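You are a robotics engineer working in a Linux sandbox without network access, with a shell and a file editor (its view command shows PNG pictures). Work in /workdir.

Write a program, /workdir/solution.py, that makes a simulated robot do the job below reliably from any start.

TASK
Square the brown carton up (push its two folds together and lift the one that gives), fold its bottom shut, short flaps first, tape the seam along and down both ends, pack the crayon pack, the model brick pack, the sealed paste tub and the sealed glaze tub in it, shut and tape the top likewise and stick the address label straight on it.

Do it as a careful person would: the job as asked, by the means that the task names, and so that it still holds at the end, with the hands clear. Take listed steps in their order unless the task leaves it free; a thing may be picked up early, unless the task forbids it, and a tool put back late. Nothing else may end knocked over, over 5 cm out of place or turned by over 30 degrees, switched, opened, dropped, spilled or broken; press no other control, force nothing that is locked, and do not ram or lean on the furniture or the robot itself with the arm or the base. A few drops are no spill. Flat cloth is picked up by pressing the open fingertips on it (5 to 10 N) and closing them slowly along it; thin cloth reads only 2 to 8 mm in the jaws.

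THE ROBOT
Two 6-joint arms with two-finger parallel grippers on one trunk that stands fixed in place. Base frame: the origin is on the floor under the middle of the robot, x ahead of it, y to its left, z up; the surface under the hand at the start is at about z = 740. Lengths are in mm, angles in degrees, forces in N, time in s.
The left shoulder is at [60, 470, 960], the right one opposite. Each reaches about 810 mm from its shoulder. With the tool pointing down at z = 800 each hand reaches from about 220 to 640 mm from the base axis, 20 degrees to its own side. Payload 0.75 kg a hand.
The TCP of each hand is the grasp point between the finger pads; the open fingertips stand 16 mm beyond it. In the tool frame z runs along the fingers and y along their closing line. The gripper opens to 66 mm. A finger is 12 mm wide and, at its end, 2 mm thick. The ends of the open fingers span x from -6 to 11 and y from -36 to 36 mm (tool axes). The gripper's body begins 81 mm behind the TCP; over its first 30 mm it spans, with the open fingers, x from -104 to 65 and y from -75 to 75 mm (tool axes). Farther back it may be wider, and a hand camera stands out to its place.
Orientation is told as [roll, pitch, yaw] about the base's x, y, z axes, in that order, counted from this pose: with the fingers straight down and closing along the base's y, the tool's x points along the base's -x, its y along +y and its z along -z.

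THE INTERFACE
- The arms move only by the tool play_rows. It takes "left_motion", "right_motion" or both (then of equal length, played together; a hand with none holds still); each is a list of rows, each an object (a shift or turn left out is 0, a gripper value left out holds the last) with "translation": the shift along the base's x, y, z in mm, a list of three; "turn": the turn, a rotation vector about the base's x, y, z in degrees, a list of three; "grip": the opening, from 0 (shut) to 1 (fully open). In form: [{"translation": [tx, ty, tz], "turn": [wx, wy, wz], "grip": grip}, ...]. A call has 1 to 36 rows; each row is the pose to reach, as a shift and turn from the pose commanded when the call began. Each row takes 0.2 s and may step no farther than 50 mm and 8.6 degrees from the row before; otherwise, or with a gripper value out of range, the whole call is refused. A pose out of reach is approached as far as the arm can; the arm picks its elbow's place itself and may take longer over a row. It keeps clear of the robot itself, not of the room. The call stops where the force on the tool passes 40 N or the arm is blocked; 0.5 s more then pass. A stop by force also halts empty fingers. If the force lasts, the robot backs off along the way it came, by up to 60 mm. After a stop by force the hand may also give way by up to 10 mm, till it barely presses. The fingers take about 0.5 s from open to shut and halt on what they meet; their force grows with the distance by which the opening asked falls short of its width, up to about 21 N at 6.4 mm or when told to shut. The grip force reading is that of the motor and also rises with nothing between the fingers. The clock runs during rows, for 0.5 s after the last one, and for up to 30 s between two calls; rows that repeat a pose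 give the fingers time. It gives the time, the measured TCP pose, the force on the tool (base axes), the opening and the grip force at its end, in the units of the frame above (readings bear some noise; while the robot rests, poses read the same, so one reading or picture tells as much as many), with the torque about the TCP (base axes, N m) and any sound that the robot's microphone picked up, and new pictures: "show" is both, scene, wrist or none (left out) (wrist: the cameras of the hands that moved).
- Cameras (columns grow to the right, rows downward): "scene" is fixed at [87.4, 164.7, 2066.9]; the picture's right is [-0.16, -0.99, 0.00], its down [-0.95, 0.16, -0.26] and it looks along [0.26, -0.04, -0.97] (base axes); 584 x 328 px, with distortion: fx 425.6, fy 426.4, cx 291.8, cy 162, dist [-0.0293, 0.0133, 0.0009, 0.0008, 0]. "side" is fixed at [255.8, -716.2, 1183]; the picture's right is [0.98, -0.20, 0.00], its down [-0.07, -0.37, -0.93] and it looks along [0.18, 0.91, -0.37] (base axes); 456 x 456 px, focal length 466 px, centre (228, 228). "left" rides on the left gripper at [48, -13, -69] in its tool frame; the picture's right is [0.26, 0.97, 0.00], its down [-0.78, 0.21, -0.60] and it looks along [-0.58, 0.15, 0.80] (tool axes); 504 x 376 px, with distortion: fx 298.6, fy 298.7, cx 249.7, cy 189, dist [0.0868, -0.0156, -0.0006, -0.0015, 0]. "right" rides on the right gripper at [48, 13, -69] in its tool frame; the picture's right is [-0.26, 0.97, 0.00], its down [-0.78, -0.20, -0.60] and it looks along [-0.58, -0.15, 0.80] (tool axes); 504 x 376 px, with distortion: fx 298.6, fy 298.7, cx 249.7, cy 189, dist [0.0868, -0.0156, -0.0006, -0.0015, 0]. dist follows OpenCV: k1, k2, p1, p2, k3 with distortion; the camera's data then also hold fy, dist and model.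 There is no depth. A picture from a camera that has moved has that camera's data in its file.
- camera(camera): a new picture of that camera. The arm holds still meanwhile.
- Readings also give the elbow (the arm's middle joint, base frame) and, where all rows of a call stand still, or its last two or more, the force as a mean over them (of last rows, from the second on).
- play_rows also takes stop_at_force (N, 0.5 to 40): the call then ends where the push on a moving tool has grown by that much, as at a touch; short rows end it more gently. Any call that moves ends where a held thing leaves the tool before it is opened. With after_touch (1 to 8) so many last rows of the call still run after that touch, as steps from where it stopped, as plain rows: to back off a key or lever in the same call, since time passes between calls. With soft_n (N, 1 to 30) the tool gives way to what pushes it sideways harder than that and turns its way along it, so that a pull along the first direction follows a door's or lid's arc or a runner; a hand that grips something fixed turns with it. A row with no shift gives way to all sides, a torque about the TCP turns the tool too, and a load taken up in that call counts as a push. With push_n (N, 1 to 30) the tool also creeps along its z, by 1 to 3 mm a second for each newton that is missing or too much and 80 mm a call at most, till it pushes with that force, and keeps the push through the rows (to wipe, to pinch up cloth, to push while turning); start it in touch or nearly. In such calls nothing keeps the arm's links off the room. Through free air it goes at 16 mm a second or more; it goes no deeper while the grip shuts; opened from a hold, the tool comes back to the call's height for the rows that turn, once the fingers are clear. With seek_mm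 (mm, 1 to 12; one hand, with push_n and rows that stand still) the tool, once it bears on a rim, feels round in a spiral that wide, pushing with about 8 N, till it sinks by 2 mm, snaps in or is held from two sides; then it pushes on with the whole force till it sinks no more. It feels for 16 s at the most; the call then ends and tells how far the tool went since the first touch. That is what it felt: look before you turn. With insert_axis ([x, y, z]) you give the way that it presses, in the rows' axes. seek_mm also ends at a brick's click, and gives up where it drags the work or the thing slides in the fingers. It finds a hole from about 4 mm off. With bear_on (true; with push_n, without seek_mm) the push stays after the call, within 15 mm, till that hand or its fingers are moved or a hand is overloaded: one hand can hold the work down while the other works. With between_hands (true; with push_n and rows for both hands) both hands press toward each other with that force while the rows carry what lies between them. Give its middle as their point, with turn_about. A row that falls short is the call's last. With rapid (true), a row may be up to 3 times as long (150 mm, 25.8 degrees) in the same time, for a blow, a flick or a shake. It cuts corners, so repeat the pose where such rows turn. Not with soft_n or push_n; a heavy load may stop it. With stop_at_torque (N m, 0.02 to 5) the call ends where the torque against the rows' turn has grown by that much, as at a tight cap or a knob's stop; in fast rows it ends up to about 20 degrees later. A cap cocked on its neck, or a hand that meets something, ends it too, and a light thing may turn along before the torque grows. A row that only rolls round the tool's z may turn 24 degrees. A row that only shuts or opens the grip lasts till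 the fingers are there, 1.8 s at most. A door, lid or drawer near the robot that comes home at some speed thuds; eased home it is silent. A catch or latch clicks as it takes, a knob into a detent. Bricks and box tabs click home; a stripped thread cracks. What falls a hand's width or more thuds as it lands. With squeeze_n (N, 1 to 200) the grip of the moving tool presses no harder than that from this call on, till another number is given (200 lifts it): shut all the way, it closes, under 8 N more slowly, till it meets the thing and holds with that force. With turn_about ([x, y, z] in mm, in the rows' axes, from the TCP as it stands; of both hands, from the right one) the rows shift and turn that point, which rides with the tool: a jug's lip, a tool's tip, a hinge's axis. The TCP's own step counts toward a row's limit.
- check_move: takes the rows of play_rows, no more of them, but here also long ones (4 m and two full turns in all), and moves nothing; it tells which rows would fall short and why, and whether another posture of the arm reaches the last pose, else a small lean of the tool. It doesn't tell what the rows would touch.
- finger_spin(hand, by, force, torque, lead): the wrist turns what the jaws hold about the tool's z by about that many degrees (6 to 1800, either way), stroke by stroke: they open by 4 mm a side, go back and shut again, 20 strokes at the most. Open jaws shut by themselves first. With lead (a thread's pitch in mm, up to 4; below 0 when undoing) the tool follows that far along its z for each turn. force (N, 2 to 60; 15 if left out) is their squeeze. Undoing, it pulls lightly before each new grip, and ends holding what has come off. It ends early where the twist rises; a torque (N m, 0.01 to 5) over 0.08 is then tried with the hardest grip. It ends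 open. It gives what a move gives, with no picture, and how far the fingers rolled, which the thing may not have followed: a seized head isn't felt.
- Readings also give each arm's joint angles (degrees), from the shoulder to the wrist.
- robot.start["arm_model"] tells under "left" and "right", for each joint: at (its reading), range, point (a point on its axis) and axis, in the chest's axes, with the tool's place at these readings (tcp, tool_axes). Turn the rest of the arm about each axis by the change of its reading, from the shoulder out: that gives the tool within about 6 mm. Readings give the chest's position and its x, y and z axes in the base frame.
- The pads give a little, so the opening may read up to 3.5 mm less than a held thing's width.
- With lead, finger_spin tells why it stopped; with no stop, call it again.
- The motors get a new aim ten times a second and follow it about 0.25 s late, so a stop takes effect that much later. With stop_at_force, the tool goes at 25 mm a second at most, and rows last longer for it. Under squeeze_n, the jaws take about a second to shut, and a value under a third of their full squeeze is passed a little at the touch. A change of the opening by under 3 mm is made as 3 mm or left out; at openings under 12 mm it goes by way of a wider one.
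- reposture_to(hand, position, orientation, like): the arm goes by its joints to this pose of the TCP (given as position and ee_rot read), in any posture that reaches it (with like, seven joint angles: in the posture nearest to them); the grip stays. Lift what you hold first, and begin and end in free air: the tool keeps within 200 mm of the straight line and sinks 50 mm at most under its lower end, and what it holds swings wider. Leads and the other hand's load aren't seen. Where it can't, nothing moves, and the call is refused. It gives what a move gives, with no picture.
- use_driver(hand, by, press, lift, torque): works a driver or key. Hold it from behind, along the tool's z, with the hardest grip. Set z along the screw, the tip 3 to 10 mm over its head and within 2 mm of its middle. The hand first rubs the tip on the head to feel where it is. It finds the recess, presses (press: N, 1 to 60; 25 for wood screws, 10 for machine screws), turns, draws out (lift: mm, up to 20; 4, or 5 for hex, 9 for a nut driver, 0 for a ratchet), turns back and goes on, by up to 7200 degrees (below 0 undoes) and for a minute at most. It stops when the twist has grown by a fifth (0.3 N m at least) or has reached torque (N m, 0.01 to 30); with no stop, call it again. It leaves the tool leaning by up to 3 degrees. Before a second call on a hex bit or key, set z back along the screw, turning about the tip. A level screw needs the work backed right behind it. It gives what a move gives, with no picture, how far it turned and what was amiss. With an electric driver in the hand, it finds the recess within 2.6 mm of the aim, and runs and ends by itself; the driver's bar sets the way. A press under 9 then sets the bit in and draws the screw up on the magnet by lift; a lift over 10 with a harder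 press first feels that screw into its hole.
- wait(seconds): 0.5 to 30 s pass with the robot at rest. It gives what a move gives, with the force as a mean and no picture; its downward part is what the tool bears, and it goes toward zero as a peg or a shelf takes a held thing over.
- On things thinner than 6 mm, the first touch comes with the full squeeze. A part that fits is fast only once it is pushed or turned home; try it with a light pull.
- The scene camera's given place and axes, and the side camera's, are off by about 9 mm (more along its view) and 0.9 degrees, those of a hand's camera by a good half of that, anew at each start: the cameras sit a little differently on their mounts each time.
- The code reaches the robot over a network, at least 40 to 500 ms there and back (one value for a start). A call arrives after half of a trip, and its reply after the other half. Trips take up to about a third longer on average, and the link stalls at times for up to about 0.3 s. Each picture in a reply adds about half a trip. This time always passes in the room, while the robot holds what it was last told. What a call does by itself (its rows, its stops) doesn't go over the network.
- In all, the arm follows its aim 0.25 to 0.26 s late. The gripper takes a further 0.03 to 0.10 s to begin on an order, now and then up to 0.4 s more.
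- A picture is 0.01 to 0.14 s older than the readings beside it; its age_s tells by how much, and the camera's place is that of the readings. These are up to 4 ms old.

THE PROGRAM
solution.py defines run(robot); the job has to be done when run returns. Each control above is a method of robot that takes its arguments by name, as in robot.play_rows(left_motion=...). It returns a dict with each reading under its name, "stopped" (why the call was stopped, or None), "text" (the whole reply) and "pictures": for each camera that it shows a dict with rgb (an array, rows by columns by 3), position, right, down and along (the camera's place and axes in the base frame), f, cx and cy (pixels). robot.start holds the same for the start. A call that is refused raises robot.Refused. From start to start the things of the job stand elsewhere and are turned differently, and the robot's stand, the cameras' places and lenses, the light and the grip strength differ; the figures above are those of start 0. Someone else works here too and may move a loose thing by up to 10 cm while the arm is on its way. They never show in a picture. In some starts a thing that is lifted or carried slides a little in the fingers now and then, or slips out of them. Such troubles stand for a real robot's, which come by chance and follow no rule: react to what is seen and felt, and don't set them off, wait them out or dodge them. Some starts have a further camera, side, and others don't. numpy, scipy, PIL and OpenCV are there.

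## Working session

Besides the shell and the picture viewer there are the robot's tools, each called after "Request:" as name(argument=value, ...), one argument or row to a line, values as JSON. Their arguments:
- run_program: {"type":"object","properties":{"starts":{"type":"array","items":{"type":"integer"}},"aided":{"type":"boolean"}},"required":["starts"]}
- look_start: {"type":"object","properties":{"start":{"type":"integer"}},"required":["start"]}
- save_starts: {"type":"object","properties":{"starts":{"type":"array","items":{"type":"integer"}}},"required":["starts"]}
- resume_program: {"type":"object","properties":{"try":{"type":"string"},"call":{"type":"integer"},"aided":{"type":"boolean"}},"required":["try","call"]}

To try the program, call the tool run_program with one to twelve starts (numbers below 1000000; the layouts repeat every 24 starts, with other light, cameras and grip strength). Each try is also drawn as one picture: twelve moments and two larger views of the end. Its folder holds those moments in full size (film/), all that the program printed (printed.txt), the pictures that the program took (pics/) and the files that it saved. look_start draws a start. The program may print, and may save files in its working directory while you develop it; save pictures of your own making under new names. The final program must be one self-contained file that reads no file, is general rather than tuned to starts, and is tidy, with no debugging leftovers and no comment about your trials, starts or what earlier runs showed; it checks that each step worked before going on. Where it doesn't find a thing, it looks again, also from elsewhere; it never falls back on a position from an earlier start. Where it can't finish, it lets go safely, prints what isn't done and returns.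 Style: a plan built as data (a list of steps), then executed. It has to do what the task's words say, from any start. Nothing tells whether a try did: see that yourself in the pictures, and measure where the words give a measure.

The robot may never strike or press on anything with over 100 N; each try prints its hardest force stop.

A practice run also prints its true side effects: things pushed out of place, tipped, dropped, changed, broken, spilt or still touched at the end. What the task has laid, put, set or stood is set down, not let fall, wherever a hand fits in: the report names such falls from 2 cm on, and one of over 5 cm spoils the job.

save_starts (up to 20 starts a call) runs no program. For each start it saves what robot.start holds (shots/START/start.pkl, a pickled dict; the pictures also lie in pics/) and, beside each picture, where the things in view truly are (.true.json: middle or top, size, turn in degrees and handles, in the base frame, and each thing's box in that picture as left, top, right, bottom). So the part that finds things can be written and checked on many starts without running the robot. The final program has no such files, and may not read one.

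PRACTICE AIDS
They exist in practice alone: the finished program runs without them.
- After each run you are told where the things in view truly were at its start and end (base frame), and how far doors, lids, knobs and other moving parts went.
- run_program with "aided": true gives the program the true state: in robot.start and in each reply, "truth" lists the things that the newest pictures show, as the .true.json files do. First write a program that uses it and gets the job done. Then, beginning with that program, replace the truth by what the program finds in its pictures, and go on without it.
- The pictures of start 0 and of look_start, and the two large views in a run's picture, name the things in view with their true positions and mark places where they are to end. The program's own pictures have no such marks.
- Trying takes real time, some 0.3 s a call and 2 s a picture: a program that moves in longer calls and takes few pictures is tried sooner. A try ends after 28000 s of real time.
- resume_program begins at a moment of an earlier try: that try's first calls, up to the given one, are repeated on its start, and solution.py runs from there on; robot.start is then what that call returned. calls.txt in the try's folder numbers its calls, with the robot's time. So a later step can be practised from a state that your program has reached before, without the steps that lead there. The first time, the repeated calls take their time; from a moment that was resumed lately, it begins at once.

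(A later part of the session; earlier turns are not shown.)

```bash
cd /workdir; cat src/eyes.py src/find.py
```

```text
from moves import *

# ---------------------------------------------------------------- getting about, looking, and learning the arms' errors

ARM_SPREAD = A([1, 1, 1, 3, 3, 3, 6, 6, 6, .4, .4])
MOUNT_SPREAD = A([.6, .5, .6, .25, .25, .25])
ROOM = {'table': Block(Pose([600, 0, TABLE - 100]), [1600, 2000, 200]),
        'bench': Block(Pose([-120, 0, 735]), [600, 2000, 200]),
        'trunk': Block(Pose([-200, 0, 1000]), [440, 600, 800]),
        'leaflet': Block(Pose([790, -75, 850], ry(36)), [150, 750, 380]),
        'wall': Block(Pose([400, 722, 1200]), [1600, 200, 1200]),
        'left corner': Block(Pose([950, 620, 900]), [300, 260, 400]),
        'right side': Block(Pose([600, -740, TABLE]), [800, 400, 110])}


def flat_carton(x, y, yaw):
    return Carton(Pose([x, y, TABLE + 5.9], rz(yaw) @ np.column_stack([Y, Z, X])), 2.0)


def offset_of(pose, other):
    """The nudge that takes other to pose."""
    shift, twist = pose.p - other.p, turn_of(pose.R @ other.R.T)
    return A([shift[0], shift[1], twist[2], shift[2], twist[0], twist[1]])


def follow(arm, path, near, closely):
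    track = [arm.ik(path[0], near)]
    for a, b in zip(path, path[1:]):
        count = int(max(A(a.apart(b)) / [15, 4])) + 1 if closely else 1
        for k in range(count):
            track.append(arm.ik(a.toward(b, (k + 1) / count) if closely else b, track[-1]))
    return A(track)


def postures(arm, path, closely=True):
    """The joint angles along a path, for each way of bending the wrist that can follow it."""
    try:
        q = arm.ik(path[0])
        tracks = [follow(arm, path, near, closely) for near in (q, A([*q[:3], wrap(q[3] + 180), -q[4], wrap(q[5] + 180)]))]
    except Unreachable:
        return []
    return [t for t in tracks if min(map(room, t)) > 1 and np.abs(np.diff(t, axis=0)).max(initial=0) < (40 if closely else 100)]


def gaze(arm, at, bearing, rise, distance, roll=0):
    """The hand's pose that shows a place clear of the fingers, from that bearing and angle of rise."""
    ray = -rz(bearing) @ ry(-rise) @ X
    camera = axes(ray, rz(bearing) @ ry(-rise) @ Z) @ rz(roll) @ rx(-10)
    return Pose(at - ray * distance, camera) @ arm.mount.inv()


class Eyes(Rig):
    def __init__(self, robot):
        super().__init__(robot)
        self.things = {'all on the table': [Block(Pose([600, 0, TABLE]), [800, 1200, 160])]}
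        self.room, self.places = dict(ROOM), {}
        self.carton, self.taped = None, False
        self.scene_error = Pose()

    def other(self, arm):
        return self.L if arm is self.R else self.R

    def idle(self):
        return [arm for arm in self.arms if not arm.holds and not arm.force.any()]

    def obstacles(self, without=None):
        return list(self.room.values()) + [block for name, blocks in self.things.items() if name != without for block in blocks]

    def space(self, arm, gap=None, extra=()):
        other = self.other(arm)
        blocks = self.obstacles() + list(extra) + list(self.carton.blocks().values() if self.carton and arm.holds != 'carton' else [])
        return Space(arm, blocks, balls(other, other.goal, other.gap), gap)

    def travel(self, arm, path, gap=None, extra=()):
        """Through free air to the first pose of a path, in a posture that can follow the rest."""
        tracks = postures(arm, path if isinstance(path, list) else [path])
        if not tracks:
            raise Unreachable(f'the {arm.name} arm cannot reach')
        best = max(tracks, key=lambda t: min(20, *map(room, t)) - np.abs(t[0] - arm.goal).sum() / 100)
        self.go(arm, best[0], gap, extra)

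    def go(self, arm, q, gap=None, extra=()):
        other = self.other(arm)
        if self.space(arm, gap).distances(q)[-1] < 12 and other in self.idle():
            self.park(other)
        way = self.space(arm, gap, extra).route(arm.goal, q)
        if gap is not None and abs(gap - arm.gap) > 1.5:
            self.grip({arm: gap})
        for via in way:
            self.swing({arm: via})
        self.sync(arm, q)

    def park(self, *arms):
        for arm in arms or self.idle():
            place = tip_at([290, -430 * arm.side, 1030], tilt(0, 10))
            if arm.target.apart(place)[0] > 60:
                self.travel(arm, place)

    def look(self, arm, at, bearing=None, rise=60, distance=330, margin=35, extra=()):
        """A picture of a place from the reachable spot nearest to the one asked for."""
        bearing = bearing_of(arm.shoulder - at) if bearing is None else bearing
        space = self.space(arm, None if arm.holds else 66, extra)
        changes = np.random.default_rng(2).normal(size=(900, 4)) * np.linspace(0, 1, 900)[:, None] ** .7
        for change in sorted(changes, key=np.linalg.norm):
            b, r, d, roll = A([bearing, rise, distance, 0]) + change * [25, 12, 45, 50]
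            found = [t[0] for t in postures(arm, [gaze(arm, at, b, min(r, 100), d, roll)]) if room(t[0]) > 8 and abs(t[0, 4]) > 8 and t[0, 2] < 150]
            found = [q for q in found if space.clearance(q) > margin]
            if found:
                self.go(arm, min(found, key=lambda q: np.abs(q - arm.goal).sum()), None if arm.holds else 66, extra)
                return self.view(arm)
        raise Unreachable(f'no place for the {arm.name} hand to look from')

    def picture(self, camera):
        reply = self.robot.camera(camera=camera)
        if 'left_position' in reply:
            self.read(reply)
        return reply['pictures'][camera]

    def view(self, arm):
        other, picture = self.other(arm), self.picture(arm.name)
        view = View(picture, arm.pose @ arm.mount)
        for side in (-1, 1):
            view.hide_hull(arm.pose(finger_corners(arm.gap, side)))
        view.hide_balls(*balls(other, other.q, other.gap, load=False))
        return view

    def overview(self):
        picture = self.picture('scene')
        view = View(picture, Pose(picture['position'], np.column_stack([picture[k] for k in ('right', 'down', 'along')])) @ self.scene_error)
        for arm in self.arms:
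            view.hide_balls(*balls(arm, arm.q, arm.gap, load=False))
        return view

    def spot_flat_carton(self, view):
        """Where a card-coloured rectangle of its size fits best on the table."""
        grid = np.stack(np.meshgrid(np.arange(80, 900, 5.), np.arange(-600, 500, 5.), [TABLE + 12], indexing='ij'), -1)[:, :, 0]
        level = ((view.sample(view.tinted('card'), view.project(grid)) * 2. - 1) * view.shows(grid)).astype(np.float32)
        found = []
        for yaw in range(-60, 61, 4):
            within = (np.abs(np.stack(np.meshgrid(*[np.arange(-260, 261, 5.)] * 2, indexing='ij'), -1) @ rz(yaw)[:2, :2]) - [126, 184]).max(-1)
            score = cv2.filter2D(level, -1, np.float32(2 * (within < 0) - 1.) * (within < 20), borderType=cv2.BORDER_CONSTANT)
            found.append((score.max(), *grid.reshape(-1, 3)[score.argmax(), :2], yaw))
        score, *place = max(found)
        return flat_carton(*place) if score > 1800 else None

    def find_flat_carton(self):
        looks = [self.overview] + [lambda arm=arm, y=y: self.look(arm, A([430, y, TABLE]), rise=75, distance=480, margin=70)
                                   for arm, y in ((self.R, -100), (self.L, 50), (self.R, -250))]
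        for look in looks:
            carton = self.spot_flat_carton(look())
            if carton:
                return carton
        raise Failed('the flat carton is not in sight')

    def telling_postures(self, arm, carton, count):
        """Postures to see the carton from, chosen so that together they tell most about the joints' errors."""
        space, chance, choices = self.space(arm, 66), np.random.default_rng(3), []
        for _ in range(3000):
            pose = gaze(arm, carton.pose.p, *chance.uniform([-180, 42, 330, -180], [180, 90, 450, 180]))
            for q in (t[0] for t in postures(arm, [pose])):
                if len(choices) < 70 and room(q) > 14 and abs(q[4]) > 15 and space.clearance(q) > 75:
                    held = pose.inv() @ carton.pose
                    rates = A([offset_of(arm.fk(q, arm.error + e) @ held, carton.pose) for e in np.diag(ARM_SPREAD * .01)]) * 100
                    choices.append((q, rates / [.6, .6, .15, .6, .2, .2]))
        known, chosen = np.eye(11), []
        for _ in range(min(count, len(choices))):
            q, rates = choices.pop(int(np.argmax([np.linalg.slogdet(known + r @ r.T)[1] for _, r in choices])))
            known += rates @ rates.T
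            chosen.append(q)
        order = [arm.goal]
        while chosen:
            order.append(chosen.pop(int(np.argmin([np.abs(q - order[-1]).sum() for q in chosen]))))
        return order[1:]

    def calibrate(self):
        """Learns each arm's joint and base errors from pictures of the flat carton."""
        for arm in self.arms:
            self.sync(arm, arm.q)
        self.park()
        self.grip({arm: 66 for arm in self.arms})
        carton, sightings, mounts = self.find_flat_carton(), [], {}
        for arm in (self.R, self.L):
            seen = []
            for q in self.telling_postures(arm, carton, 9):
                self.go(arm, q)
                picture = self.picture(arm.name)
                seen.append((arm.q, picture, *find_mount(picture, arm.mount, arm.gap)))
            good = [mount.p for _, _, mount, share in seen if share > .6]
            if len(good) < 3:
                raise Failed('the fingers do not show clearly')
            mounts[arm] = arm.mount = Pose(np.median(good, 0), arm.mount.R)
            self.park(arm)
            for q, picture, _, _ in seen:
                tool = arm.fk(q)
                view = View(picture, tool @ arm.mount)
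                for side in (-1, 1):
                    view.hide_hull(tool(finger_corners(66, side)))
                fits = [Fit([(view.edges('card'), True)], lambda x: carton.at(nudged(carton.pose, x)).shape(), A([26, 26, 5, 12, 3, 3]) * k) for k in (1, .4, 1.8)]
                fit = max(fits, key=lambda f: f.found - .4 * f.shown)
                if fit.share > .6 and fit.found > 90:
                    doubt = 9 * np.linalg.inv(fit.sureness + np.diag(fit.spread ** -2)) + np.diag([.35, .35, .06, .35, .06, .06]) ** 2
                    sightings.append((arm, q, view.pose.inv() @ nudged(carton.pose, fit.x), np.linalg.cholesky(np.linalg.inv(doubt))))
        self.carton = self.adjust(carton, sightings, mounts)
        self.scene_error = self.camera_error(self.overview(), [7, 7, 12, .8, .8, .8])

    def camera_error(self, view, spread):
        """How the camera has to be shifted and turned for the carton to show where it is known to be."""
        def carton(x):
            return self.carton.at(view.pose @ Pose(x[:3], turn(x[3:])).inv() @ view.pose.inv() @ self.carton.pose)

        fit = Fit([(view.edges('card'), True)], lambda x: carton(x).shape(), spread)
        return Pose(fit.x[:3], turn(fit.x[3:])) if fit.share > .4 else Pose()

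    def adjust(self, carton, sightings, mounts):
        """Sets the errors at which all sightings agree on one place of the carton, and gives the carton there."""
        share = {self.L: slice(3, 20), self.R: slice(20, 37)}
        spread = np.r_[100, 100, 30, ARM_SPREAD, MOUNT_SPREAD, ARM_SPREAD, MOUNT_SPREAD]

        def mount(arm, x):
            e = x[share[arm]]
            return Pose(mounts[arm].p + e[11:14], turn(e[14:]) @ mounts[arm].R)

        def misfits(x):
            lying = nudged(carton.pose, x[:3])
            return A([offset_of(arm.fk(q, x[share[arm]][:11]) @ mount(arm, x) @ seen, lying) @ weight for arm, q, seen, weight in sightings])

        while min(sum(s[0] is arm for s in sightings) for arm in self.arms) >= 6:
            x = least_squares(lambda x: np.r_[misfits(x).ravel(), x / spread], np.zeros(37), x_scale=spread).x
            misfit = np.sqrt((misfits(x) ** 2).mean(1))
            self.note('calibration misfits', misfit)
            if misfit.max() < 2.2:
                for arm in self.arms:
                    arm.error, arm.mount = x[share[arm]][:11], mount(arm, x)
                return carton.at(nudged(carton.pose, x[:3]))
            del sightings[misfit.argmax()]
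        raise Failed('the pictures of the flat carton do not agree')
from eyes import *

# ---------------------------------------------------------------- finding the things

SEARCH = [A([x, y, TABLE]) for y in (-380, 280, -50) for x in (400, 620)] + [A([450, y, TABLE]) for y in (-560, 480)]


def best_fit(pairs):
    return max(pairs, key=lambda pair: pair[1].found - .3 * pair[1].shown)


class Finder(Eyes):
    def nearer(self, place):
        return min(self.idle(), key=lambda arm: np.linalg.norm(arm.shoulder - place) + 100 * arm.side)

    def know(self, name, pose):
        self.places[name], self.things[name] = pose, THINGS[name].blocks(pose)

    def glimpse(self, name):
        """Rough poses of a thing: where it was, where the scene camera sees it, and what the hands find."""
        if name in self.places:
            yield self.places[name]
        self.park()
        for spot in [None] + SEARCH:
            view = self.overview() if spot is None else self.look(self.nearer(spot), spot, rise=75, distance=420, margin=60)
            pose, score = THINGS[name].spot(view)
            if score > .35:
                yield pose

    def find(self, name):
        """Its pose, from two close pictures that agree."""
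        body = THINGS[name]
        for pose in self.glimpse(name):
            views = []
            for rise, aside in ((78, 0), (50, 25), (65, -30), (80, 0)):
                middle = pose(body.middle)
                arm = self.nearer(middle)
                view = self.look(arm, middle, bearing_of(arm.shoulder - middle) + aside, rise, 220 + body.size[0])
                seen, score = body.spot(view, pose.p, 170)
                if score < .45:
                    break
                seen, fit = body.fit([view], seen, [5, 5, 4])
                if fit.share < .35:
                    continue
                views = views + [view] if np.linalg.norm(seen.p - pose.p) < 14 else [view]
                pose = seen
                self.know(name, pose)
                if len(views) == 2:
                    if name in ITEMS and body.fit(views, pose, [5, 5, 3, 6])[0].p[2] < body.level - 5:
                        pose = pose + (TABLE - TRAY) * Z
                    self.know(name, body.fit(views, pose, [4, 4, 2])[0])
                    return self.places[name]
        raise Failed(f'the {name} is not to be found')

    def confirm(self, name, arm):
        """A last picture from just short of a thing: its pose as this hand sees it."""
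        pose, fit = THINGS[name].fit([self.view(arm)], self.places[name], [3, 3, 2])
        if fit.share < .3 or fit.found < 12 or pose.apart(self.places[name])[0] > 8:
            raise Failed(f'the {name} is no longer where it was')
        return pose

    def survey(self):
        """Learns where the things stand that the arms have to keep clear of."""
        self.park()
        view = self.overview()
        for name, body in THINGS.items():
            pose, score = body.spot(view)
            if score > .56 and name != 'tape gun':
                self.know(name, body.fit([view], pose, [4, 4, 4])[0])
            else:
                self.find(name)
        frame = Pose([0, 0, TABLE], self.places['crayon pack'].R)
        corners = frame.inv()(np.vstack([self.things[name][0].corners for name in ITEMS]))[:, :2]
        self.things['tray'] = [Block(frame @ Pose([*(corners.max(0) + corners.min(0)) / 2, 4]), [*np.ptp(corners, axis=0) + 22, 8])]
        self.things.pop('all on the table', None)
        self.push_leaflet_back()

    def push_leaflet_back(self):
        """The leaflet stands behind all the things."""
        points, leaflet = np.vstack([block.rim() for blocks in self.things.values() for block in blocks] + [self.carton.corners]), ROOM['leaflet']
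        while leaflet.distance(points) < 10:
            leaflet = Block(leaflet.pose + 5 * X, leaflet.size)
        self.room['leaflet'] = leaflet

    def fit_carton(self, views, guess, spread, opening=0.0, flaps=(), give=0.0):
        """spread: how far its pose may be off; opening and give: how far its opening and the named upper flaps may be."""
        def carton(x):
            pose, x = nudged(guess.pose, x[:len(spread)]), x[len(spread):]
            turned = {**guess.flaps, **{(wall, 'top'): guess.flaps[wall, 'top'] + a for wall, a in zip(flaps, x[1:])}}
            return Carton(pose, guess.opening, turned).opened(guess.opening + x[0])

        fit = Fit([(view.edges('card'), True) for view in views], lambda x: carton(x).shape(guess), [*spread, opening + .01] + [give] * len(flaps))
        return carton(fit.x), fit

    def scan_flap(self, views, carton, wall):
        """The angle of an upper flap, of all that it can have, at which the carton's edges show best."""
        def worth(angle):
            trial = carton.at(carton.pose)
            trial.set([wall], angle)
            found, shown = support([(view.edges('card'), True) for view in views], *trial.shape(), 2)
            return found - .35 * shown - abs(angle - expected) * .05

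        expected = carton.flaps[wall, 'top']
        return max([expected, *np.arange(-98, 91 if wall in LONG else 100, 4.)], key=worth)

    def carton_views(self, aside):
        middle = self.carton.hull.pose.p
        views = [self.look(arm, middle, bearing_of(arm.shoulder - middle) + aside * arm.side, 52, 410) for arm in self.idle()]
        return views + [self.view(arm) for arm in self.arms if arm.force.any() and not arm.holds] + [self.overview()]

    def other_guesses(self):
        """Where else, and how much more or less open, the carton may be."""
        carton = self.carton
        openings = (2, 15, 30, 45, 60) if carton.opening < 70 else carton.opening + A([0, 18, -18]) * (not self.taped)
        shifts = [NONE, *ring(45, 0, count=6), *ring(90, 0, count=10)]
        return [carton.at(carton.pose + shift).opened(opening) for opening in set(openings) for shift in shifts]

    def see_carton(self, flaps=(), spread=(10, 10, 4), opening=2.0):
        """Brings what is known of the carton up to date, the angles of the named upper flaps included."""
        def refined(carton):
            carton, _ = self.fit_carton(views, carton, spread, opening, flaps, 5)
            for wall in flaps:
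                carton.set([wall], self.scan_flap(views, carton, wall))
            return self.fit_carton(views, carton, A(spread) / 3, opening / 2, flaps, 3)

        flaps = () if self.taped else flaps
        for aside in (0, 30, -25):
            views = self.carton_views(aside)
            carton, fit = refined(self.carton)
            if fit.share < (.42 if self.taped else .52):
                rough = best_fit(self.fit_carton(views, guess, [22, 22, 12], 4) for guess in self.other_guesses())
                carton, fit = best_fit([(carton, fit), refined(rough[0])])
            if self.judge(carton, fit):
                moved, self.carton = self.carton.pose.apart(carton.pose)[0], carton
                if moved < 50:
                    return carton
        raise Failed('the carton does not show as expected')

    def see_fallen_carton(self):
        """It has left the hands in the air, and may have come to rest on another side."""
        views = self.carton_views(0)
        guesses = [guess.resting(roll) for guess in self.other_guesses() for roll in (0, 90, -90)]
        carton = best_fit(self.fit_carton(views, guess, [22, 22, 12], 4) for guess in guesses)[0]
        self.carton = carton if self.taped or carton.pose.R[2, 1:].sum() > 0 else carton.turned_over()

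    def judge(self, carton, fit):
        return fit.share > (.4 if self.taped is False else .27) and fit.found > 120

    def gun_grip(self, guess):
        """The right hand's pose on the gun: it may have drooped about the closing line and slid along the pads."""
        def grip(x):
            return tip_at(guess([2.8, 0, 16]) + x[[1, 3, 2]], ry(droop + x[0]) @ rx(x[4]) @ guess.R)

        view, hand, found = self.view(self.L), self.R.pose, []
        view.pose = view.pose @ self.camera_error(view, [1, 1, 1, .6, .6, .4])
        for droop in (0, -8, 8, -16, -24, -32, -40):
            _, fit = GUN_HEAD.fit([view], None, [4, 4, 2.5, 1, 1], lambda _, x: hand @ grip(x).inv())
            found.append((grip(fit.x), fit))
            if fit.share > .6:
                break
        return best_fit(found)

    def tape_cover(self, view, stations):
        """For each station, a frame on the carton's skin with y across the seam: how much redder or shinier the seam is, or None where it doesn't show."""
        across, light = np.r_[-8, 0, 8, -62, -52, 52, 62], cv2.GaussianBlur(np.log(view.rgb + 6.), (0, 0), 1)
        for station in stations:
            points = station(across[:, None] * Y)
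            shown, (red, blue) = view.shows(points), (view.sample(light[..., k], view.project(points)) for k in (0, 2))
            plain = shown[:3].all() and shown[3:].any() and unit(view.pose.p - station.p) @ station.R[:, 2] > .25
            yield np.max([values[:3] - np.median(values[3:][shown[3:]]) for values in (red - blue, red)], 0).min() if plain else None

    def label_slip(self, view):
        """How the label has shifted and turned in the left hand's fingers, in that tool's axes."""
        def slip(x):
            return Pose([x[0], 0, x[1]], ry(x[2]))

        hand = self.L.pose
        fit = Fit([(view.edges('white'), True)], lambda x: ((hand @ slip(x))(hanging_label(25 + x[3])), []), [4, 4, 4, 10])
        return slip(fit.x), fit

    def see_in_carton(self, name):
        """The pose of a thing in the carton's frame, or None if it isn't there."""
        carton, body = self.carton, THINGS[name]
        rest = Pose([0, 0, carton.pose([0, 0, FLOOR + body.size[2] / 2])[2]])
        for rise in (88, 72):
            view = self.look(self.L, carton.pose.p, rise=rise, distance=300)
            pose, score = body.spot(view, carton.pose.p, 115, rest)
            pose = carton.pose.inv() @ body.fit([view], pose, [4, 4, 4], screens=carton.blocks().values())[0]
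            if score > .35 and (np.abs(pose.p[:2]) < [95, 60]).all():
                return pose
        return None
```

Request:
run_program(
  starts=[1000,1001,1002,1003,1004,1005],
  aided=false,
)

```text
start 1000: the program ran to its end; ended at 2774 s after 1134 calls; force stops 0; side effects: none; picture: runs/125_start1000/film.png
truly, at the start (base frame, mm): crayon pack middle [297.0, 344.0, 758.0], turned -87.0 degrees; brown carton inside top [347.0, 23.0, 818.0], turned -68.0 degrees; model brick pack middle [391.0, 258.0, 765.0], turned -87.0 degrees; sealed paste tub middle [386.0, 368.0, 768.0], turned -87.0 degrees; sealed glaze tub middle [302.0, 236.0, 767.0], turned -87.0 degrees; address label middle [517.0, 331.0, 815.0], turned -108.0 degrees; order parts board middle [344.0, 306.0, 744.0], turned -87.0 degrees; label feeder middle [542.0, 323.0, 777.0], turned -108.0 degrees; brown carton left bottom flap middle [297.0, 41.0, 748.0], turned to 0.0 degrees (shut 90.0, open 0.0); brown carton front bottom flap middle [306.0, 7.0, 742.0], turned to 0.0 degrees (shut 90.0, open 0.0); brown carton left wall middle [376.0, 72.0, 748.0], turned to 2.0 degrees (shut 90.0, open 0.0); brown carton back bottom flap middle [361.0, -133.0, 751.0], turned to 0.0 degrees (shut 90.0, open 0.0); brown carton back wall middle [444.0, -100.0, 751.0], turned to 178.0 degrees (shut 90.0, open 0.0); brown carton right bottom flap middle [378.0, -164.0, 744.0], turned to -0.0 degrees (shut 90.0, open 0.0); brown carton left top flap middle [455.0, 103.0, 748.0], turned to 0.0 degrees (shut 90.0, open 0.0); brown carton front top flap middle [471.0, 72.0, 742.0], turned to 0.0 degrees (shut 90.0, open 0.0)
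truly, at the end (base frame, mm): brown carton middle [493.0, -81.0, 792.0], turned -68.0 degrees; crayon pack middle [399.0, -61.0, 757.0], turned 112.0 degrees; brown carton inside top [422.0, -110.0, 748.0], turned -68.0 degrees; model brick pack middle [461.0, -119.0, 763.0], turned 24.0 degrees; sealed paste tub middle [393.0, -148.0, 766.0], turned 128.0 degrees; sealed glaze tub middle [456.0, -70.0, 765.0], turned -39.0 degrees; address label middle [390.0, -129.0, 845.0], turned -158.0 degrees; order parts board middle [344.0, 306.0, 744.0], turned -87.0 degrees; red tape gun middle [437.0, -304.0, 769.0], turned 14.0 degrees; folded t-shirt middle [420.0, -613.0, 771.0], turned -89.0 degrees; brown carton right top flap middle [449.0, -181.0, 838.0], turned to 91.8 degrees (shut 90.0, open 0.0); folded t-shirt middle [428.0, -608.0, 750.0], turned -91.0 degrees; brown carton right wall middle [465.0, -216.0, 792.0], turned to 87.7 degrees (shut 90.0, open 0.0); brown carton back top flap middle [388.0, -129.0, 843.0], turned to 89.9 degrees (shut 90.0, open 0.0); brown carton back wall middle [353.0, -144.0, 792.0], turned to 92.3 degrees (shut 90.0, open 0.0); label feeder middle [542.0, 323.0, 777.0], turned -108.0 degrees
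truly, parts that move: brown carton left bottom flap turns from 90 (shut) to 0 (open) degrees: 0 at the start, 0 to 150.7 on the way, 89.7 at the end; brown carton front bottom flap turns from 90 (shut) to 0 (open) degrees: 0 at the start, -7.6 to 90.4 on the way, 90 at the end; brown carton left wall turns from 90 (shut) to 0 (open) degrees: 2 at the start, 2 to 135 on the way, 87.7 at the end; brown carton back bottom flap turns from 90 (shut) to 0 (open) degrees: 0 at the start, -2.9 to 90.4 on the way, 90 at the end; brown carton back wall turns from 90 (shut) to 0 (open) degrees: 178 at the start, 45 to 178 on the way, 92.3 at the end; brown carton right bottom flap turns from 90 (shut) to 0 (open) degrees: -0 at the start, -0 to 155.2 on the way, 89.7 at the end; brown carton left top flap turns from 90 (shut) to 0 (open) degrees: 0 at the start, 0 to 153.1 on the way, 90.8 at the end; brown carton front top flap turns from 90 (shut) to 0 (open) degrees: 0 at the start, -113.2 to 90.4 on the way, 90.2 at the end
The carton is packed, taped and labelled.

start 1001: the program ran to its end; ended at 2348 s after 1149 calls; force stops 0; side effects: none; picture: runs/125_start1001/film.png
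truly, at the start (base frame, mm): crayon pack middle [441.0, 266.0, 758.0], turned 89.0 degrees; brown carton inside top [350.0, -10.0, 818.0], turned -90.0 degrees; model brick pack middle [353.0, 358.0, 765.0], turned 89.0 degrees; sealed paste tub middle [351.0, 248.0, 768.0], turned 89.0 degrees; sealed glaze tub middle [443.0, 374.0, 767.0], turned 89.0 degrees; address label middle [529.0, 245.0, 815.0], turned -90.0 degrees; brown carton left bottom flap middle [310.0, 25.0, 748.0], turned to 0.0 degrees (shut 90.0, open 0.0); brown carton front bottom flap middle [306.0, -10.0, 742.0], turned to 0.0 degrees (shut 90.0, open 0.0); brown carton back bottom flap middle [306.0, -160.0, 751.0], turned to 0.0 degrees (shut 90.0, open 0.0); brown carton left wall middle [395.0, 25.0, 748.0], turned to 2.0 degrees (shut 90.0, open 0.0); order parts board middle [397.0, 307.0, 744.0], turned 89.0 degrees; brown carton back wall middle [395.0, -160.0, 751.0], turned to 178.0 degrees (shut 90.0, open 0.0); brown carton right bottom flap middle [310.0, -195.0, 744.0], turned to -0.0 degrees (shut 90.0, open 0.0); brown carton right wall middle [395.0, -195.0, 744.0], turned to 2.0 degrees (shut 90.0, open 0.0); brown carton left top flap middle [480.0, 25.0, 748.0], turned to 0.0 degrees (shut 90.0, open 0.0); brown carton front top flap middle [484.0, -10.0, 742.0], turned to 0.0 degrees (shut 90.0, open 0.0)
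truly, at the end (base frame, mm): brown carton middle [483.0, -100.0, 792.0], turned -68.0 degrees; crayon pack middle [387.0, -81.0, 757.0], turned -68.0 degrees; brown carton inside top [411.0, -129.0, 748.0], turned -68.0 degrees; model brick pack middle [450.0, -140.0, 763.0], turned 24.0 degrees; sealed paste tub middle [379.0, -169.0, 766.0], turned -55.0 degrees; sealed glaze tub middle [448.0, -88.0, 765.0], turned 138.0 degrees; address label middle [381.0, -147.0, 845.0], turned -158.0 degrees; red tape gun middle [422.0, -399.0, 769.0], turned -2.0 degrees; order parts board middle [397.0, 307.0, 744.0], turned 89.0 degrees; brown carton right top flap middle [439.0, -201.0, 835.0], turned to 95.7 degrees (shut 90.0, open 0.0); brown carton back top flap middle [378.0, -149.0, 843.0], turned to 90.0 degrees (shut 90.0, open 0.0); brown carton right wall middle [454.0, -235.0, 792.0], turned to 87.6 degrees (shut 90.0, open 0.0); brown carton back wall middle [342.0, -163.0, 792.0], turned to 92.4 degrees (shut 90.0, open 0.0); folded t-shirt middle [420.0, -663.0, 771.0], turned -89.0 degrees; folded t-shirt middle [429.0, -658.0, 750.0], turned -91.0 degrees; brown carton right bottom flap middle [439.0, -201.0, 745.0], turned to 89.7 degrees (shut 90.0, open 0.0)
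truly, parts that move: brown carton left bottom flap turns from 90 (shut) to 0 (open) degrees: 0 at the start, 0 to 154.8 on the way, 89.7 at the end; brown carton front bottom flap turns from 90 (shut) to 0 (open) degrees: 0 at the start, -7.6 to 90.4 on the way, 90 at the end; brown carton back bottom flap turns from 90 (shut) to 0 (open) degrees: 0 at the start, -2.8 to 90.5 on the way, 90 at the end; brown carton left wall turns from 90 (shut) to 0 (open) degrees: 2 at the start, 2 to 135 on the way, 87.6 at the end; brown carton back wall turns from 90 (shut) to 0 (open) degrees: 178 at the start, 45 to 178 on the way, 92.4 at the end; brown carton right bottom flap turns from 90 (shut) to 0 (open) degrees: -0 at the start, -0 to 162.7 on the way, 89.7 at the end; brown carton right wall turns from 90 (shut) to 0 (open) degrees: 2 at the start, 2 to 135 on the way, 87.6 at the end; brown carton left top flap turns from 90 (shut) to 0 (open) degrees: 0 at the start, 0 to 152.4 on the way, 92 at the end
The carton is packed, taped and labelled.

start 1002: the program ran to its end; ended at 2231 s after 1054 calls; force stops 0; side effects: none; picture: runs/125_start1002/film.png
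truly, at the start (base frame, mm): brown carton middle [444.0, -24.0, 742.0], turned -100.0 degrees; crayon pack middle [382.0, 264.0, 758.0], turned 67.0 degrees; brown carton inside top [400.0, -16.0, 818.0], turned -100.0 degrees; model brick pack middle [334.0, 382.0, 765.0], turned 67.0 degrees; sealed paste tub middle [291.0, 280.0, 768.0], turned 67.0 degrees; sealed glaze tub middle [424.0, 363.0, 767.0], turned 67.0 degrees; address label middle [529.0, 230.0, 815.0], turned -94.0 degrees; label feeder middle [555.0, 228.0, 777.0], turned -94.0 degrees; order parts board middle [356.0, 318.0, 744.0], turned 67.0 degrees; brown carton left bottom flap middle [367.0, 26.0, 748.0], turned to 0.0 degrees (shut 90.0, open 0.0); brown carton front bottom flap middle [357.0, -8.0, 742.0], turned to 0.0 degrees (shut 90.0, open 0.0); brown carton back bottom flap middle [330.0, -156.0, 751.0], turned to 0.0 degrees (shut 90.0, open 0.0); brown carton left wall middle [450.0, 11.0, 748.0], turned to 2.0 degrees (shut 90.0, open 0.0); brown carton right bottom flap middle [327.0, -191.0, 744.0], turned to -0.0 degrees (shut 90.0, open 0.0); brown carton back wall middle [417.0, -171.0, 751.0], turned to 178.0 degrees (shut 90.0, open 0.0); brown carton right wall middle [411.0, -206.0, 744.0], turned to 2.0 degrees (shut 90.0, open 0.0)
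truly, at the end (base frame, mm): brown carton middle [486.0, -93.0, 792.0], turned -68.0 degrees; crayon pack middle [391.0, -76.0, 757.0], turned -69.0 degrees; brown carton inside top [415.0, -122.0, 748.0], turned -68.0 degrees; model brick pack middle [452.0, -132.0, 763.0], turned -156.0 degrees; sealed paste tub middle [386.0, -159.0, 766.0], turned -77.0 degrees; sealed glaze tub middle [451.0, -81.0, 765.0], turned 120.0 degrees; address label middle [381.0, -140.0, 845.0], turned -158.0 degrees; order parts board middle [356.0, 318.0, 744.0], turned 67.0 degrees; red tape gun middle [450.0, -391.0, 769.0], turned -29.0 degrees; brown carton right top flap middle [443.0, -194.0, 834.0], turned to 97.3 degrees (shut 90.0, open 0.0); brown carton back top flap middle [382.0, -142.0, 843.0], turned to 90.1 degrees (shut 90.0, open 0.0); brown carton right wall middle [459.0, -228.0, 792.0], turned to 87.7 degrees (shut 90.0, open 0.0); brown carton back wall middle [347.0, -157.0, 792.0], turned to 92.3 degrees (shut 90.0, open 0.0); folded t-shirt middle [420.0, -663.0, 771.0], turned -89.0 degrees; folded t-shirt middle [428.0, -658.0, 750.0], turned -91.0 degrees; brown carton right bottom flap middle [443.0, -193.0, 745.0], turned to 89.7 degrees (shut 90.0, open 0.0)
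truly, parts that move: brown carton left bottom flap turns from 90 (shut) to 0 (open) degrees: 0 at the start, 0 to 154.5 on the way, 89.7 at the end; brown carton front bottom flap turns from 90 (shut) to 0 (open) degrees: 0 at the start, -0.1 to 90.4 on the way, 90 at the end; brown carton back bottom flap turns from 90 (shut) to 0 (open) degrees: 0 at the start, -2.5 to 90.5 on the way, 90 at the end; brown carton left wall turns from 90 (shut) to 0 (open) degrees: 2 at the start, 2 to 135 on the way, 87.7 at the end; brown carton right bottom flap turns from 90 (shut) to 0 (open) degrees: -0 at the start, -0 to 160.6 on the way, 89.7 at the end; brown carton back wall turns from 90 (shut) to 0 (open) degrees: 178 at the start, 45 to 178 on the way, 92.3 at the end; brown carton right wall turns from 90 (shut) to 0 (open) degrees: 2 at the start, 2 to 135 on the way, 87.7 at the end; brown carton left top flap turns from 90 (shut) to 0 (open) degrees: 0 at the start, 0 to 158.9 on the way, 95.6 at the end
The carton is packed, taped and labelled.

start 1003: the program ran to its end; ended at 2334 s after 1157 calls; force stops 0; side effects: none; picture: runs/125_start1003/film.png
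truly, at the start (base frame, mm): brown carton middle [476.0, -50.0, 742.0], turned -89.0 degrees; crayon pack middle [398.0, 283.0, 758.0], turned -84.0 degrees; brown carton inside top [431.0, -51.0, 818.0], turned -89.0 degrees; model brick pack middle [497.0, 203.0, 765.0], turned -84.0 degrees; sealed paste tub middle [485.0, 312.0, 768.0], turned -84.0 degrees; sealed glaze tub middle [409.0, 176.0, 767.0], turned -84.0 degrees; address label middle [626.0, 292.0, 815.0], turned -98.0 degrees; order parts board middle [447.0, 248.0, 744.0], turned -84.0 degrees; brown carton front bottom flap middle [387.0, -52.0, 742.0], turned to 0.0 degrees (shut 90.0, open 0.0); brown carton left bottom flap middle [390.0, -17.0, 748.0], turned to 0.0 degrees (shut 90.0, open 0.0); brown carton back bottom flap middle [390.0, -202.0, 751.0], turned to 0.0 degrees (shut 90.0, open 0.0); brown carton left wall middle [475.0, -15.0, 748.0], turned to 2.0 degrees (shut 90.0, open 0.0); brown carton right bottom flap middle [394.0, -237.0, 744.0], turned to -0.0 degrees (shut 90.0, open 0.0); label feeder middle [651.0, 288.0, 777.0], turned -98.0 degrees; brown carton back wall middle [479.0, -200.0, 751.0], turned to 178.0 degrees (shut 90.0, open 0.0); brown carton right wall middle [479.0, -235.0, 744.0], turned to 2.0 degrees (shut 90.0, open 0.0)
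truly, at the end (base frame, mm): brown carton middle [485.0, -94.0, 792.0], turned -68.0 degrees; crayon pack middle [389.0, -78.0, 757.0], turned 112.0 degrees; brown carton inside top [414.0, -123.0, 748.0], turned -68.0 degrees; model brick pack middle [451.0, -133.0, 763.0], turned 24.0 degrees; sealed paste tub middle [381.0, -163.0, 766.0], turned 133.0 degrees; sealed glaze tub middle [446.0, -84.0, 765.0], turned 87.0 degrees; address label middle [382.0, -140.0, 845.0], turned -158.0 degrees; brown carton right top flap middle [442.0, -194.0, 835.0], turned to 96.1 degrees (shut 90.0, open 0.0); red tape gun middle [493.0, -402.0, 769.0], turned -19.0 degrees; brown carton back top flap middle [381.0, -143.0, 843.0], turned to 90.0 degrees (shut 90.0, open 0.0); brown carton right wall middle [458.0, -229.0, 792.0], turned to 87.6 degrees (shut 90.0, open 0.0); brown carton back wall middle [345.0, -157.0, 792.0], turned to 92.4 degrees (shut 90.0, open 0.0); order parts board middle [447.0, 248.0, 744.0], turned -84.0 degrees; brown carton right bottom flap middle [442.0, -194.0, 745.0], turned to 89.7 degrees (shut 90.0, open 0.0); brown carton front top flap middle [450.0, -108.0, 843.0], turned to 90.3 degrees (shut 90.0, open 0.0); brown carton back bottom flap middle [381.0, -143.0, 742.0], turned to 90.0 degrees (shut 90.0, open 0.0)
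truly, parts that move: brown carton front bottom flap turns from 90 (shut) to 0 (open) degrees: 0 at the start, -0.7 to 90.4 on the way, 90 at the end; brown carton left bottom flap turns from 90 (shut) to 0 (open) degrees: 0 at the start, 0 to 153.9 on the way, 89.7 at the end; brown carton back bottom flap turns from 90 (shut) to 0 (open) degrees: 0 at the start, -3.1 to 90.5 on the way, 90 at the end; brown carton left wall turns from 90 (shut) to 0 (open) degrees: 2 at the start, 2 to 135 on the way, 87.6 at the end; brown carton right bottom flap turns from 90 (shut) to 0 (open) degrees: -0 at the start, -0 to 159.7 on the way, 89.7 at the end; brown carton back wall turns from 90 (shut) to 0 (open) degrees: 178 at the start, 45 to 178 on the way, 92.4 at the end; brown carton right wall turns from 90 (shut) to 0 (open) degrees: 2 at the start, 2 to 135 on the way, 87.6 at the end; brown carton left top flap turns from 90 (shut) to 0 (open) degrees: 0 at the start, 0 to 154.9 on the way, 92.6 at the end
square_up: stopped in row 26 (right hand): the arm was blocked; the commanded pose is now the measured one
The carton is packed, taped and labelled.

start 1004: the program ran to its end; ended at 2335 s after 1080 calls; force stops 0; side effects: none; picture: runs/125_start1004/film.png
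truly, at the start (base frame, mm): crayon pack middle [502.0, 292.0, 758.0], turned 168.0 degrees; brown carton inside top [441.0, -27.0, 818.0], turned -112.0 degrees; model brick pack middle [395.0, 223.0, 765.0], turned 168.0 degrees; sealed paste tub middle [503.0, 200.0, 768.0], turned 168.0 degrees; sealed glaze tub middle [396.0, 315.0, 767.0], turned 168.0 degrees; address label middle [629.0, 245.0, 815.0], turned -90.0 degrees; brown carton back bottom flap middle [345.0, -150.0, 751.0], turned to 0.0 degrees (shut 90.0, open 0.0); brown carton front bottom flap middle [400.0, -10.0, 742.0], turned to 0.0 degrees (shut 90.0, open 0.0); brown carton left bottom flap middle [417.0, 21.0, 748.0], turned to 0.0 degrees (shut 90.0, open 0.0); brown carton right bottom flap middle [335.0, -184.0, 744.0], turned to -0.0 degrees (shut 90.0, open 0.0); brown carton back wall middle [427.0, -183.0, 751.0], turned to 178.0 degrees (shut 90.0, open 0.0); brown carton left wall middle [496.0, -11.0, 748.0], turned to 2.0 degrees (shut 90.0, open 0.0); brown carton right wall middle [414.0, -215.0, 744.0], turned to 2.0 degrees (shut 90.0, open 0.0); brown carton back top flap middle [510.0, -216.0, 751.0], turned to 0.0 degrees (shut 90.0, open 0.0); brown carton front top flap middle [565.0, -76.0, 742.0], turned to 0.0 degrees (shut 90.0, open 0.0); brown carton left top flap middle [574.0, -42.0, 748.0], turned to 0.0 degrees (shut 90.0, open 0.0)
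truly, at the end (base frame, mm): brown carton middle [484.0, -93.0, 792.0], turned -68.0 degrees; crayon pack middle [389.0, -77.0, 757.0], turned 112.0 degrees; brown carton inside top [413.0, -122.0, 748.0], turned -68.0 degrees; model brick pack middle [450.0, -133.0, 763.0], turned -156.0 degrees; sealed paste tub middle [384.0, -161.0, 766.0], turned -170.0 degrees; sealed glaze tub middle [448.0, -83.0, 765.0], turned -139.0 degrees; address label middle [381.0, -140.0, 845.0], turned -158.0 degrees; brown carton right top flap middle [441.0, -193.0, 835.0], turned to 96.7 degrees (shut 90.0, open 0.0); brown carton back top flap middle [379.0, -141.0, 843.0], turned to 90.1 degrees (shut 90.0, open 0.0); brown carton right wall middle [456.0, -228.0, 792.0], turned to 88.0 degrees (shut 90.0, open 0.0); brown carton back wall middle [344.0, -156.0, 792.0], turned to 92.0 degrees (shut 90.0, open 0.0); red tape gun middle [522.0, -388.0, 769.0], turned -21.0 degrees; order parts board middle [454.0, 257.0, 744.0], turned 168.0 degrees; brown carton right bottom flap middle [441.0, -193.0, 745.0], turned to 89.7 degrees (shut 90.0, open 0.0); brown carton front top flap middle [449.0, -108.0, 843.0], turned to 90.3 degrees (shut 90.0, open 0.0); folded t-shirt middle [520.0, -663.0, 771.0], turned -89.0 degrees
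truly, parts that move: brown carton back bottom flap turns from 90 (shut) to 0 (open) degrees: 0 at the start, -2.6 to 90.6 on the way, 90 at the end; brown carton front bottom flap turns from 90 (shut) to 0 (open) degrees: 0 at the start, -1.5 to 90.5 on the way, 90 at the end; brown carton left bottom flap turns from 90 (shut) to 0 (open) degrees: 0 at the start, 0 to 154.7 on the way, 89.7 at the end; brown carton right bottom flap turns from 90 (shut) to 0 (open) degrees: -0 at the start, -0 to 159.1 on the way, 89.7 at the end; brown carton back wall turns from 90 (shut) to 0 (open) degrees: 178 at the start, 45 to 178 on the way, 92 at the end; brown carton left wall turns from 90 (shut) to 0 (open) degrees: 2 at the start, 2 to 135 on the way, 88 at the end; brown carton right wall turns from 90 (shut) to 0 (open) degrees: 2 at the start, 2 to 135 on the way, 88 at the end; brown carton back top flap turns from 90 (shut) to 0 (open) degrees: 0 at the start, -116.7 to 90.6 on the way, 90.1 at the end
The carton is packed, taped and labelled.

start 1005: the program ran to its end; ended at 2459 s after 1071 calls; force stops 0; side effects: none; picture: runs/125_start1005/film.png
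truly, at the start (base frame, mm): brown carton middle [467.0, -45.0, 742.0], turned -103.0 degrees; crayon pack middle [422.0, 294.0, 758.0], turned -87.0 degrees; brown carton inside top [423.0, -35.0, 818.0], turned -103.0 degrees; model brick pack middle [517.0, 210.0, 765.0], turned -87.0 degrees; sealed paste tub middle [510.0, 319.0, 768.0], turned -87.0 degrees; sealed glaze tub middle [428.0, 186.0, 767.0], turned -87.0 degrees; address label middle [632.0, 270.0, 815.0], turned -108.0 degrees; order parts board middle [469.0, 257.0, 744.0], turned -87.0 degrees; brown carton back bottom flap middle [346.0, -171.0, 751.0], turned to 0.0 degrees (shut 90.0, open 0.0); brown carton right bottom flap middle [342.0, -206.0, 744.0], turned to -0.0 degrees (shut 90.0, open 0.0); brown carton front bottom flap middle [380.0, -25.0, 742.0], turned to 0.0 degrees (shut 90.0, open 0.0); brown carton back wall middle [432.0, -191.0, 751.0], turned to 178.0 degrees (shut 90.0, open 0.0); brown carton left bottom flap middle [392.0, 8.0, 748.0], turned to 0.0 degrees (shut 90.0, open 0.0); brown carton right wall middle [424.0, -226.0, 744.0], turned to 2.0 degrees (shut 90.0, open 0.0); brown carton left wall middle [475.0, -11.0, 748.0], turned to 2.0 degrees (shut 90.0, open 0.0); label feeder middle [656.0, 262.0, 777.0], turned -108.0 degrees
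truly, at the end (base frame, mm): brown carton middle [487.0, -92.0, 792.0], turned -68.0 degrees; crayon pack middle [391.0, -75.0, 757.0], turned 111.0 degrees; brown carton inside top [416.0, -121.0, 748.0], turned -68.0 degrees; model brick pack middle [455.0, -129.0, 763.0], turned 24.0 degrees; sealed paste tub middle [385.0, -159.0, 765.0], turned 145.0 degrees; sealed glaze tub middle [451.0, -80.0, 765.0], turned 99.0 degrees; address label middle [382.0, -142.0, 845.0], turned -158.0 degrees; brown carton right top flap middle [444.0, -192.0, 838.0], turned to 92.1 degrees (shut 90.0, open 0.0); brown carton back top flap middle [383.0, -141.0, 843.0], turned to 90.1 degrees (shut 90.0, open 0.0); brown carton right wall middle [460.0, -227.0, 792.0], turned to 87.7 degrees (shut 90.0, open 0.0); brown carton back wall middle [347.0, -155.0, 792.0], turned to 92.3 degrees (shut 90.0, open 0.0); order parts board middle [469.0, 257.0, 744.0], turned -87.0 degrees; red tape gun middle [554.0, -377.0, 769.0], turned -9.0 degrees; brown carton right bottom flap middle [444.0, -192.0, 745.0], turned to 89.7 degrees (shut 90.0, open 0.0); brown carton front top flap middle [452.0, -106.0, 843.0], turned to 90.3 degrees (shut 90.0, open 0.0); folded t-shirt middle [520.0, -663.0, 771.0], turned -89.0 degrees
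truly, parts that move: brown carton back bottom flap turns from 90 (shut) to 0 (open) degrees: 0 at the start, -2.7 to 90.4 on the way, 90 at the end; brown carton right bottom flap turns from 90 (shut) to 0 (open) degrees: -0 at the start, -0 to 155.7 on the way, 89.7 at the end; brown carton front bottom flap turns from 90 (shut) to 0 (open) degrees: 0 at the start, -1.1 to 90.4 on the way, 90 at the end; brown carton back wall turns from 90 (shut) to 0 (open) degrees: 178 at the start, 45 to 178 on the way, 92.3 at the end; brown carton left bottom flap turns from 90 (shut) to 0 (open) degrees: 0 at the start, 0 to 153.6 on the way, 89.7 at the end; brown carton right wall turns from 90 (shut) to 0 (open) degrees: 2 at the start, 2 to 135 on the way, 87.7 at the end; brown carton left wall turns from 90 (shut) to 0 (open) degrees: 2 at the start, 2 to 135 on the way, 87.7 at the end; brown carton back top flap turns from 90 (shut) to 0 (open) degrees: 0 at the start, -114.8 to 90.4 on the way, 90.1 at the end
The carton is packed, taped and labelled.
```

```bash
cd /workdir; cp solution.py tmp/final_a.py; ls runs/125_start1003 runs/125_start1003/film; ls runs/125_start1003/pics | wc -l; grep -n -i "block" runs/125_start1003/calls.txt | head; head -5 runs/125_start1003/calls.txt
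```

```text
runs/125_start1003:
calls.txt
film
film.png
pics
printed.txt
solution.py

runs/125_start1003/film:
00_0s.png
01_90s.png
02_222s.png
03_378s.png
04_621s.png
05_806s.png
06_1200s.png
07_1477s.png
08_1702s.png
09_1864s.png
10_2164s.png
11_2334s.png
302
1 0.8 s reposture_to
2 1.5 s reposture_to
3 4.1 s play_rows
4 4.9 s reposture_to
5 8.7 s play_rows
```

View /workdir/runs/125_start1003/film.png

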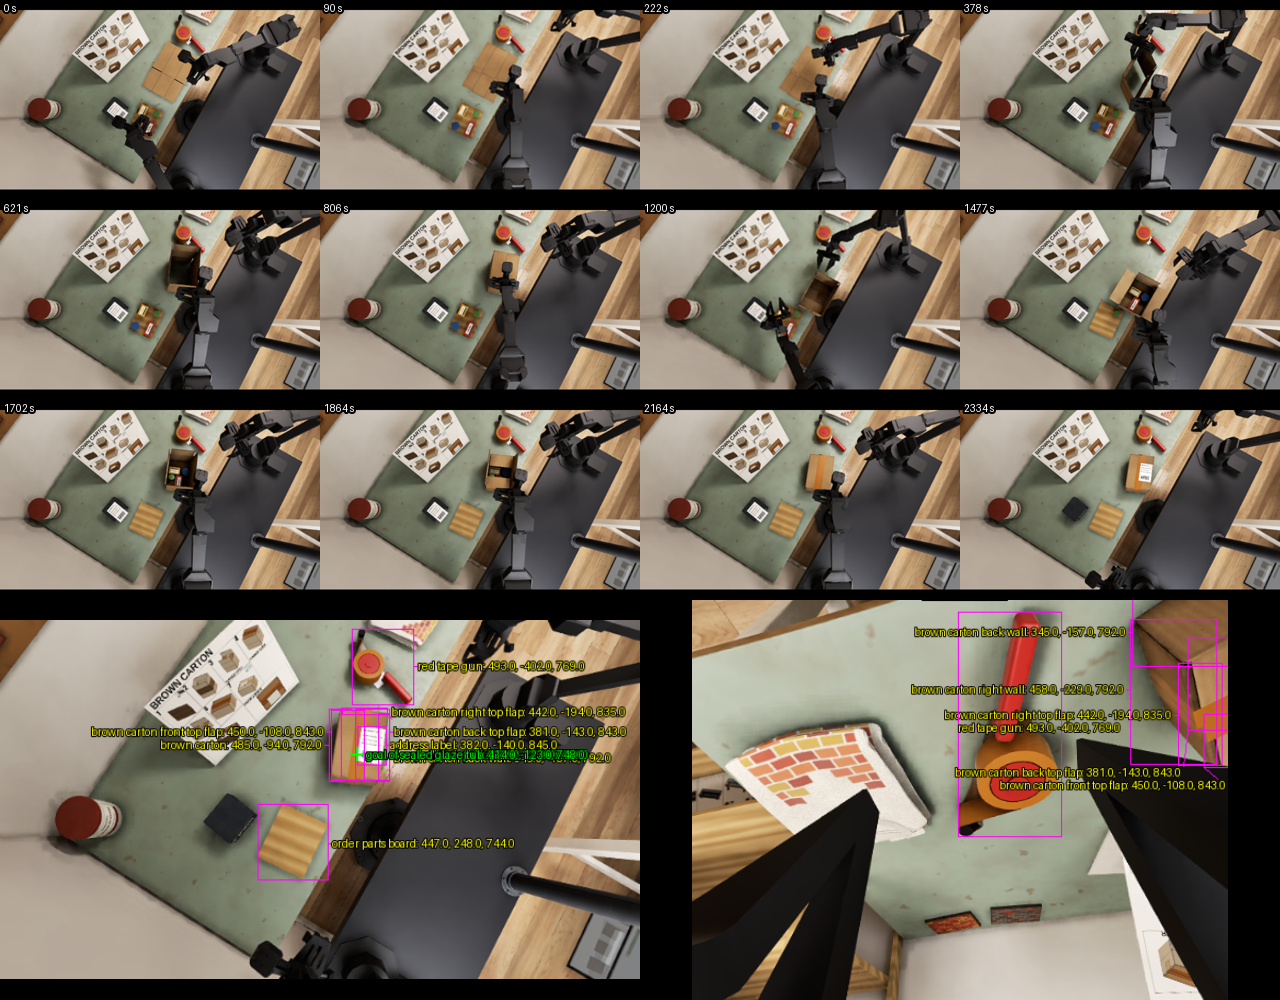

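```bash
cd /workdir; awk '$2>270 && $2<480' runs/125_start1003/calls.txt | tr '\n' ';' | sed 's/ s play_rows//g; s/ s reposture_to/R/g; s/ s camera/C/g' | cut -c1-2500; echo; ls runs/125_start1003/pics | grep png | sed -n 25,70p | tr '\n' ' '; cat dev/mont.py
```

```text
135 270.9;136 272.4;137 274.0;138 275.6;139 277.2;140 278.7;141 280.3;142 281.9;143 285.1;144 286.7;145 288.2;146 289.8;147 291.2;148 292.8;149 294.5;150 296.5;151 298.3;152 300.3;153 303.8;154 307.2;155 309.9;156 310.8R;157 310.8C;158 315.5;159 316.2R;160 316.3C;161 316.4C;162 319.0;163 326.4;164 330.4;165 332.3;166 333.1R;167 335.1;168 336.7;169 338.3;170 339.9;171 341.7;172 343.9;173 345.3;174 352.7;175 353.5R;176 361.0;177 364.6;178 369.6;179 372.7;180 373.5R;181 377.3;182 378.1R;183 378.2C;184 378.3C;185 385.2;186 387.5;187 393.1;188 396.5;189 397.3R;190 398.6;191 400.1;192 401.5;193 402.9;194 404.3;195 405.9;196 407.5;197 408.9;198 410.2;199 424.8 s wait;200 426.2;201 427.6;202 429.2;203 430.6;204 431.9;205 433.3;206 435.1;207 437.4;208 443.0;209 446.4;210 447.2R;211 447.2C;212 447.4C;213 451.6;214 452.4R;215 454.4;216 456.2;217 458.0;218 459.9;219 461.9;220 463.1;221 465.3;222 469.5;223 470.3R;224 470.3C;225 472.4;226 478.6;227 479.4R;

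091_scene.png 092_scene.png 095_right.png 099_right.png 1010_right.png 1011_left.png 1012_scene.png 1015_right.png 1018_right.png 1025_right.png 1035_left.png 1039_left.png 103_left.png 106_right.png 107_scene.png 1110_left.png 1115_right.png 1116_scene.png 1119_left.png 1122_right.png 1125_left.png 1128_left.png 1134_left.png 1146_right.png 1147_scene.png 1155_right.png 1195_left.png 1199_right.png 1200_scene.png 1203_right.png 131_left.png 135_right.png 136_scene.png 156_scene.png 157_right.png 184_left.png 188_right.png 189_scene.png 214_left.png 215_scene.png 244_left.png 246_scene.png 258_left.png 270_left.png 274_right.png 275_scene.png import sys,glob
from PIL import Image, ImageDraw
def mont(files,cols=3,scale=1.0,out='/workdir/m.png',crop=None):
    ims=[Image.open(f).convert('RGB') for f in files]
    if crop: ims=[i.crop(crop) for i in ims]
    ims=[i.resize((int(i.width*scale),int(i.height*scale)),Image.LANCZOS) for i in ims]
    w=max(i.width for i in ims);h=max(i.height for i in ims);rows=(len(ims)+cols-1)//cols
    W=Image.new('RGB',(w*min(cols,len(ims)),h*rows))
    for k,(im,f) in enumerate(zip(ims,files)):
        ImageDraw.Draw(im).text((3,3),f.split('/')[-1][:-4],fill=(255,255,0)); W.paste(im,((k%cols)*w,(k//cols)*h))
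    W.save(out)
if __name__=='__main__':
    a=sys.argv[1:]; mont(a[2:],int(a[0]),float(a[1]))
```

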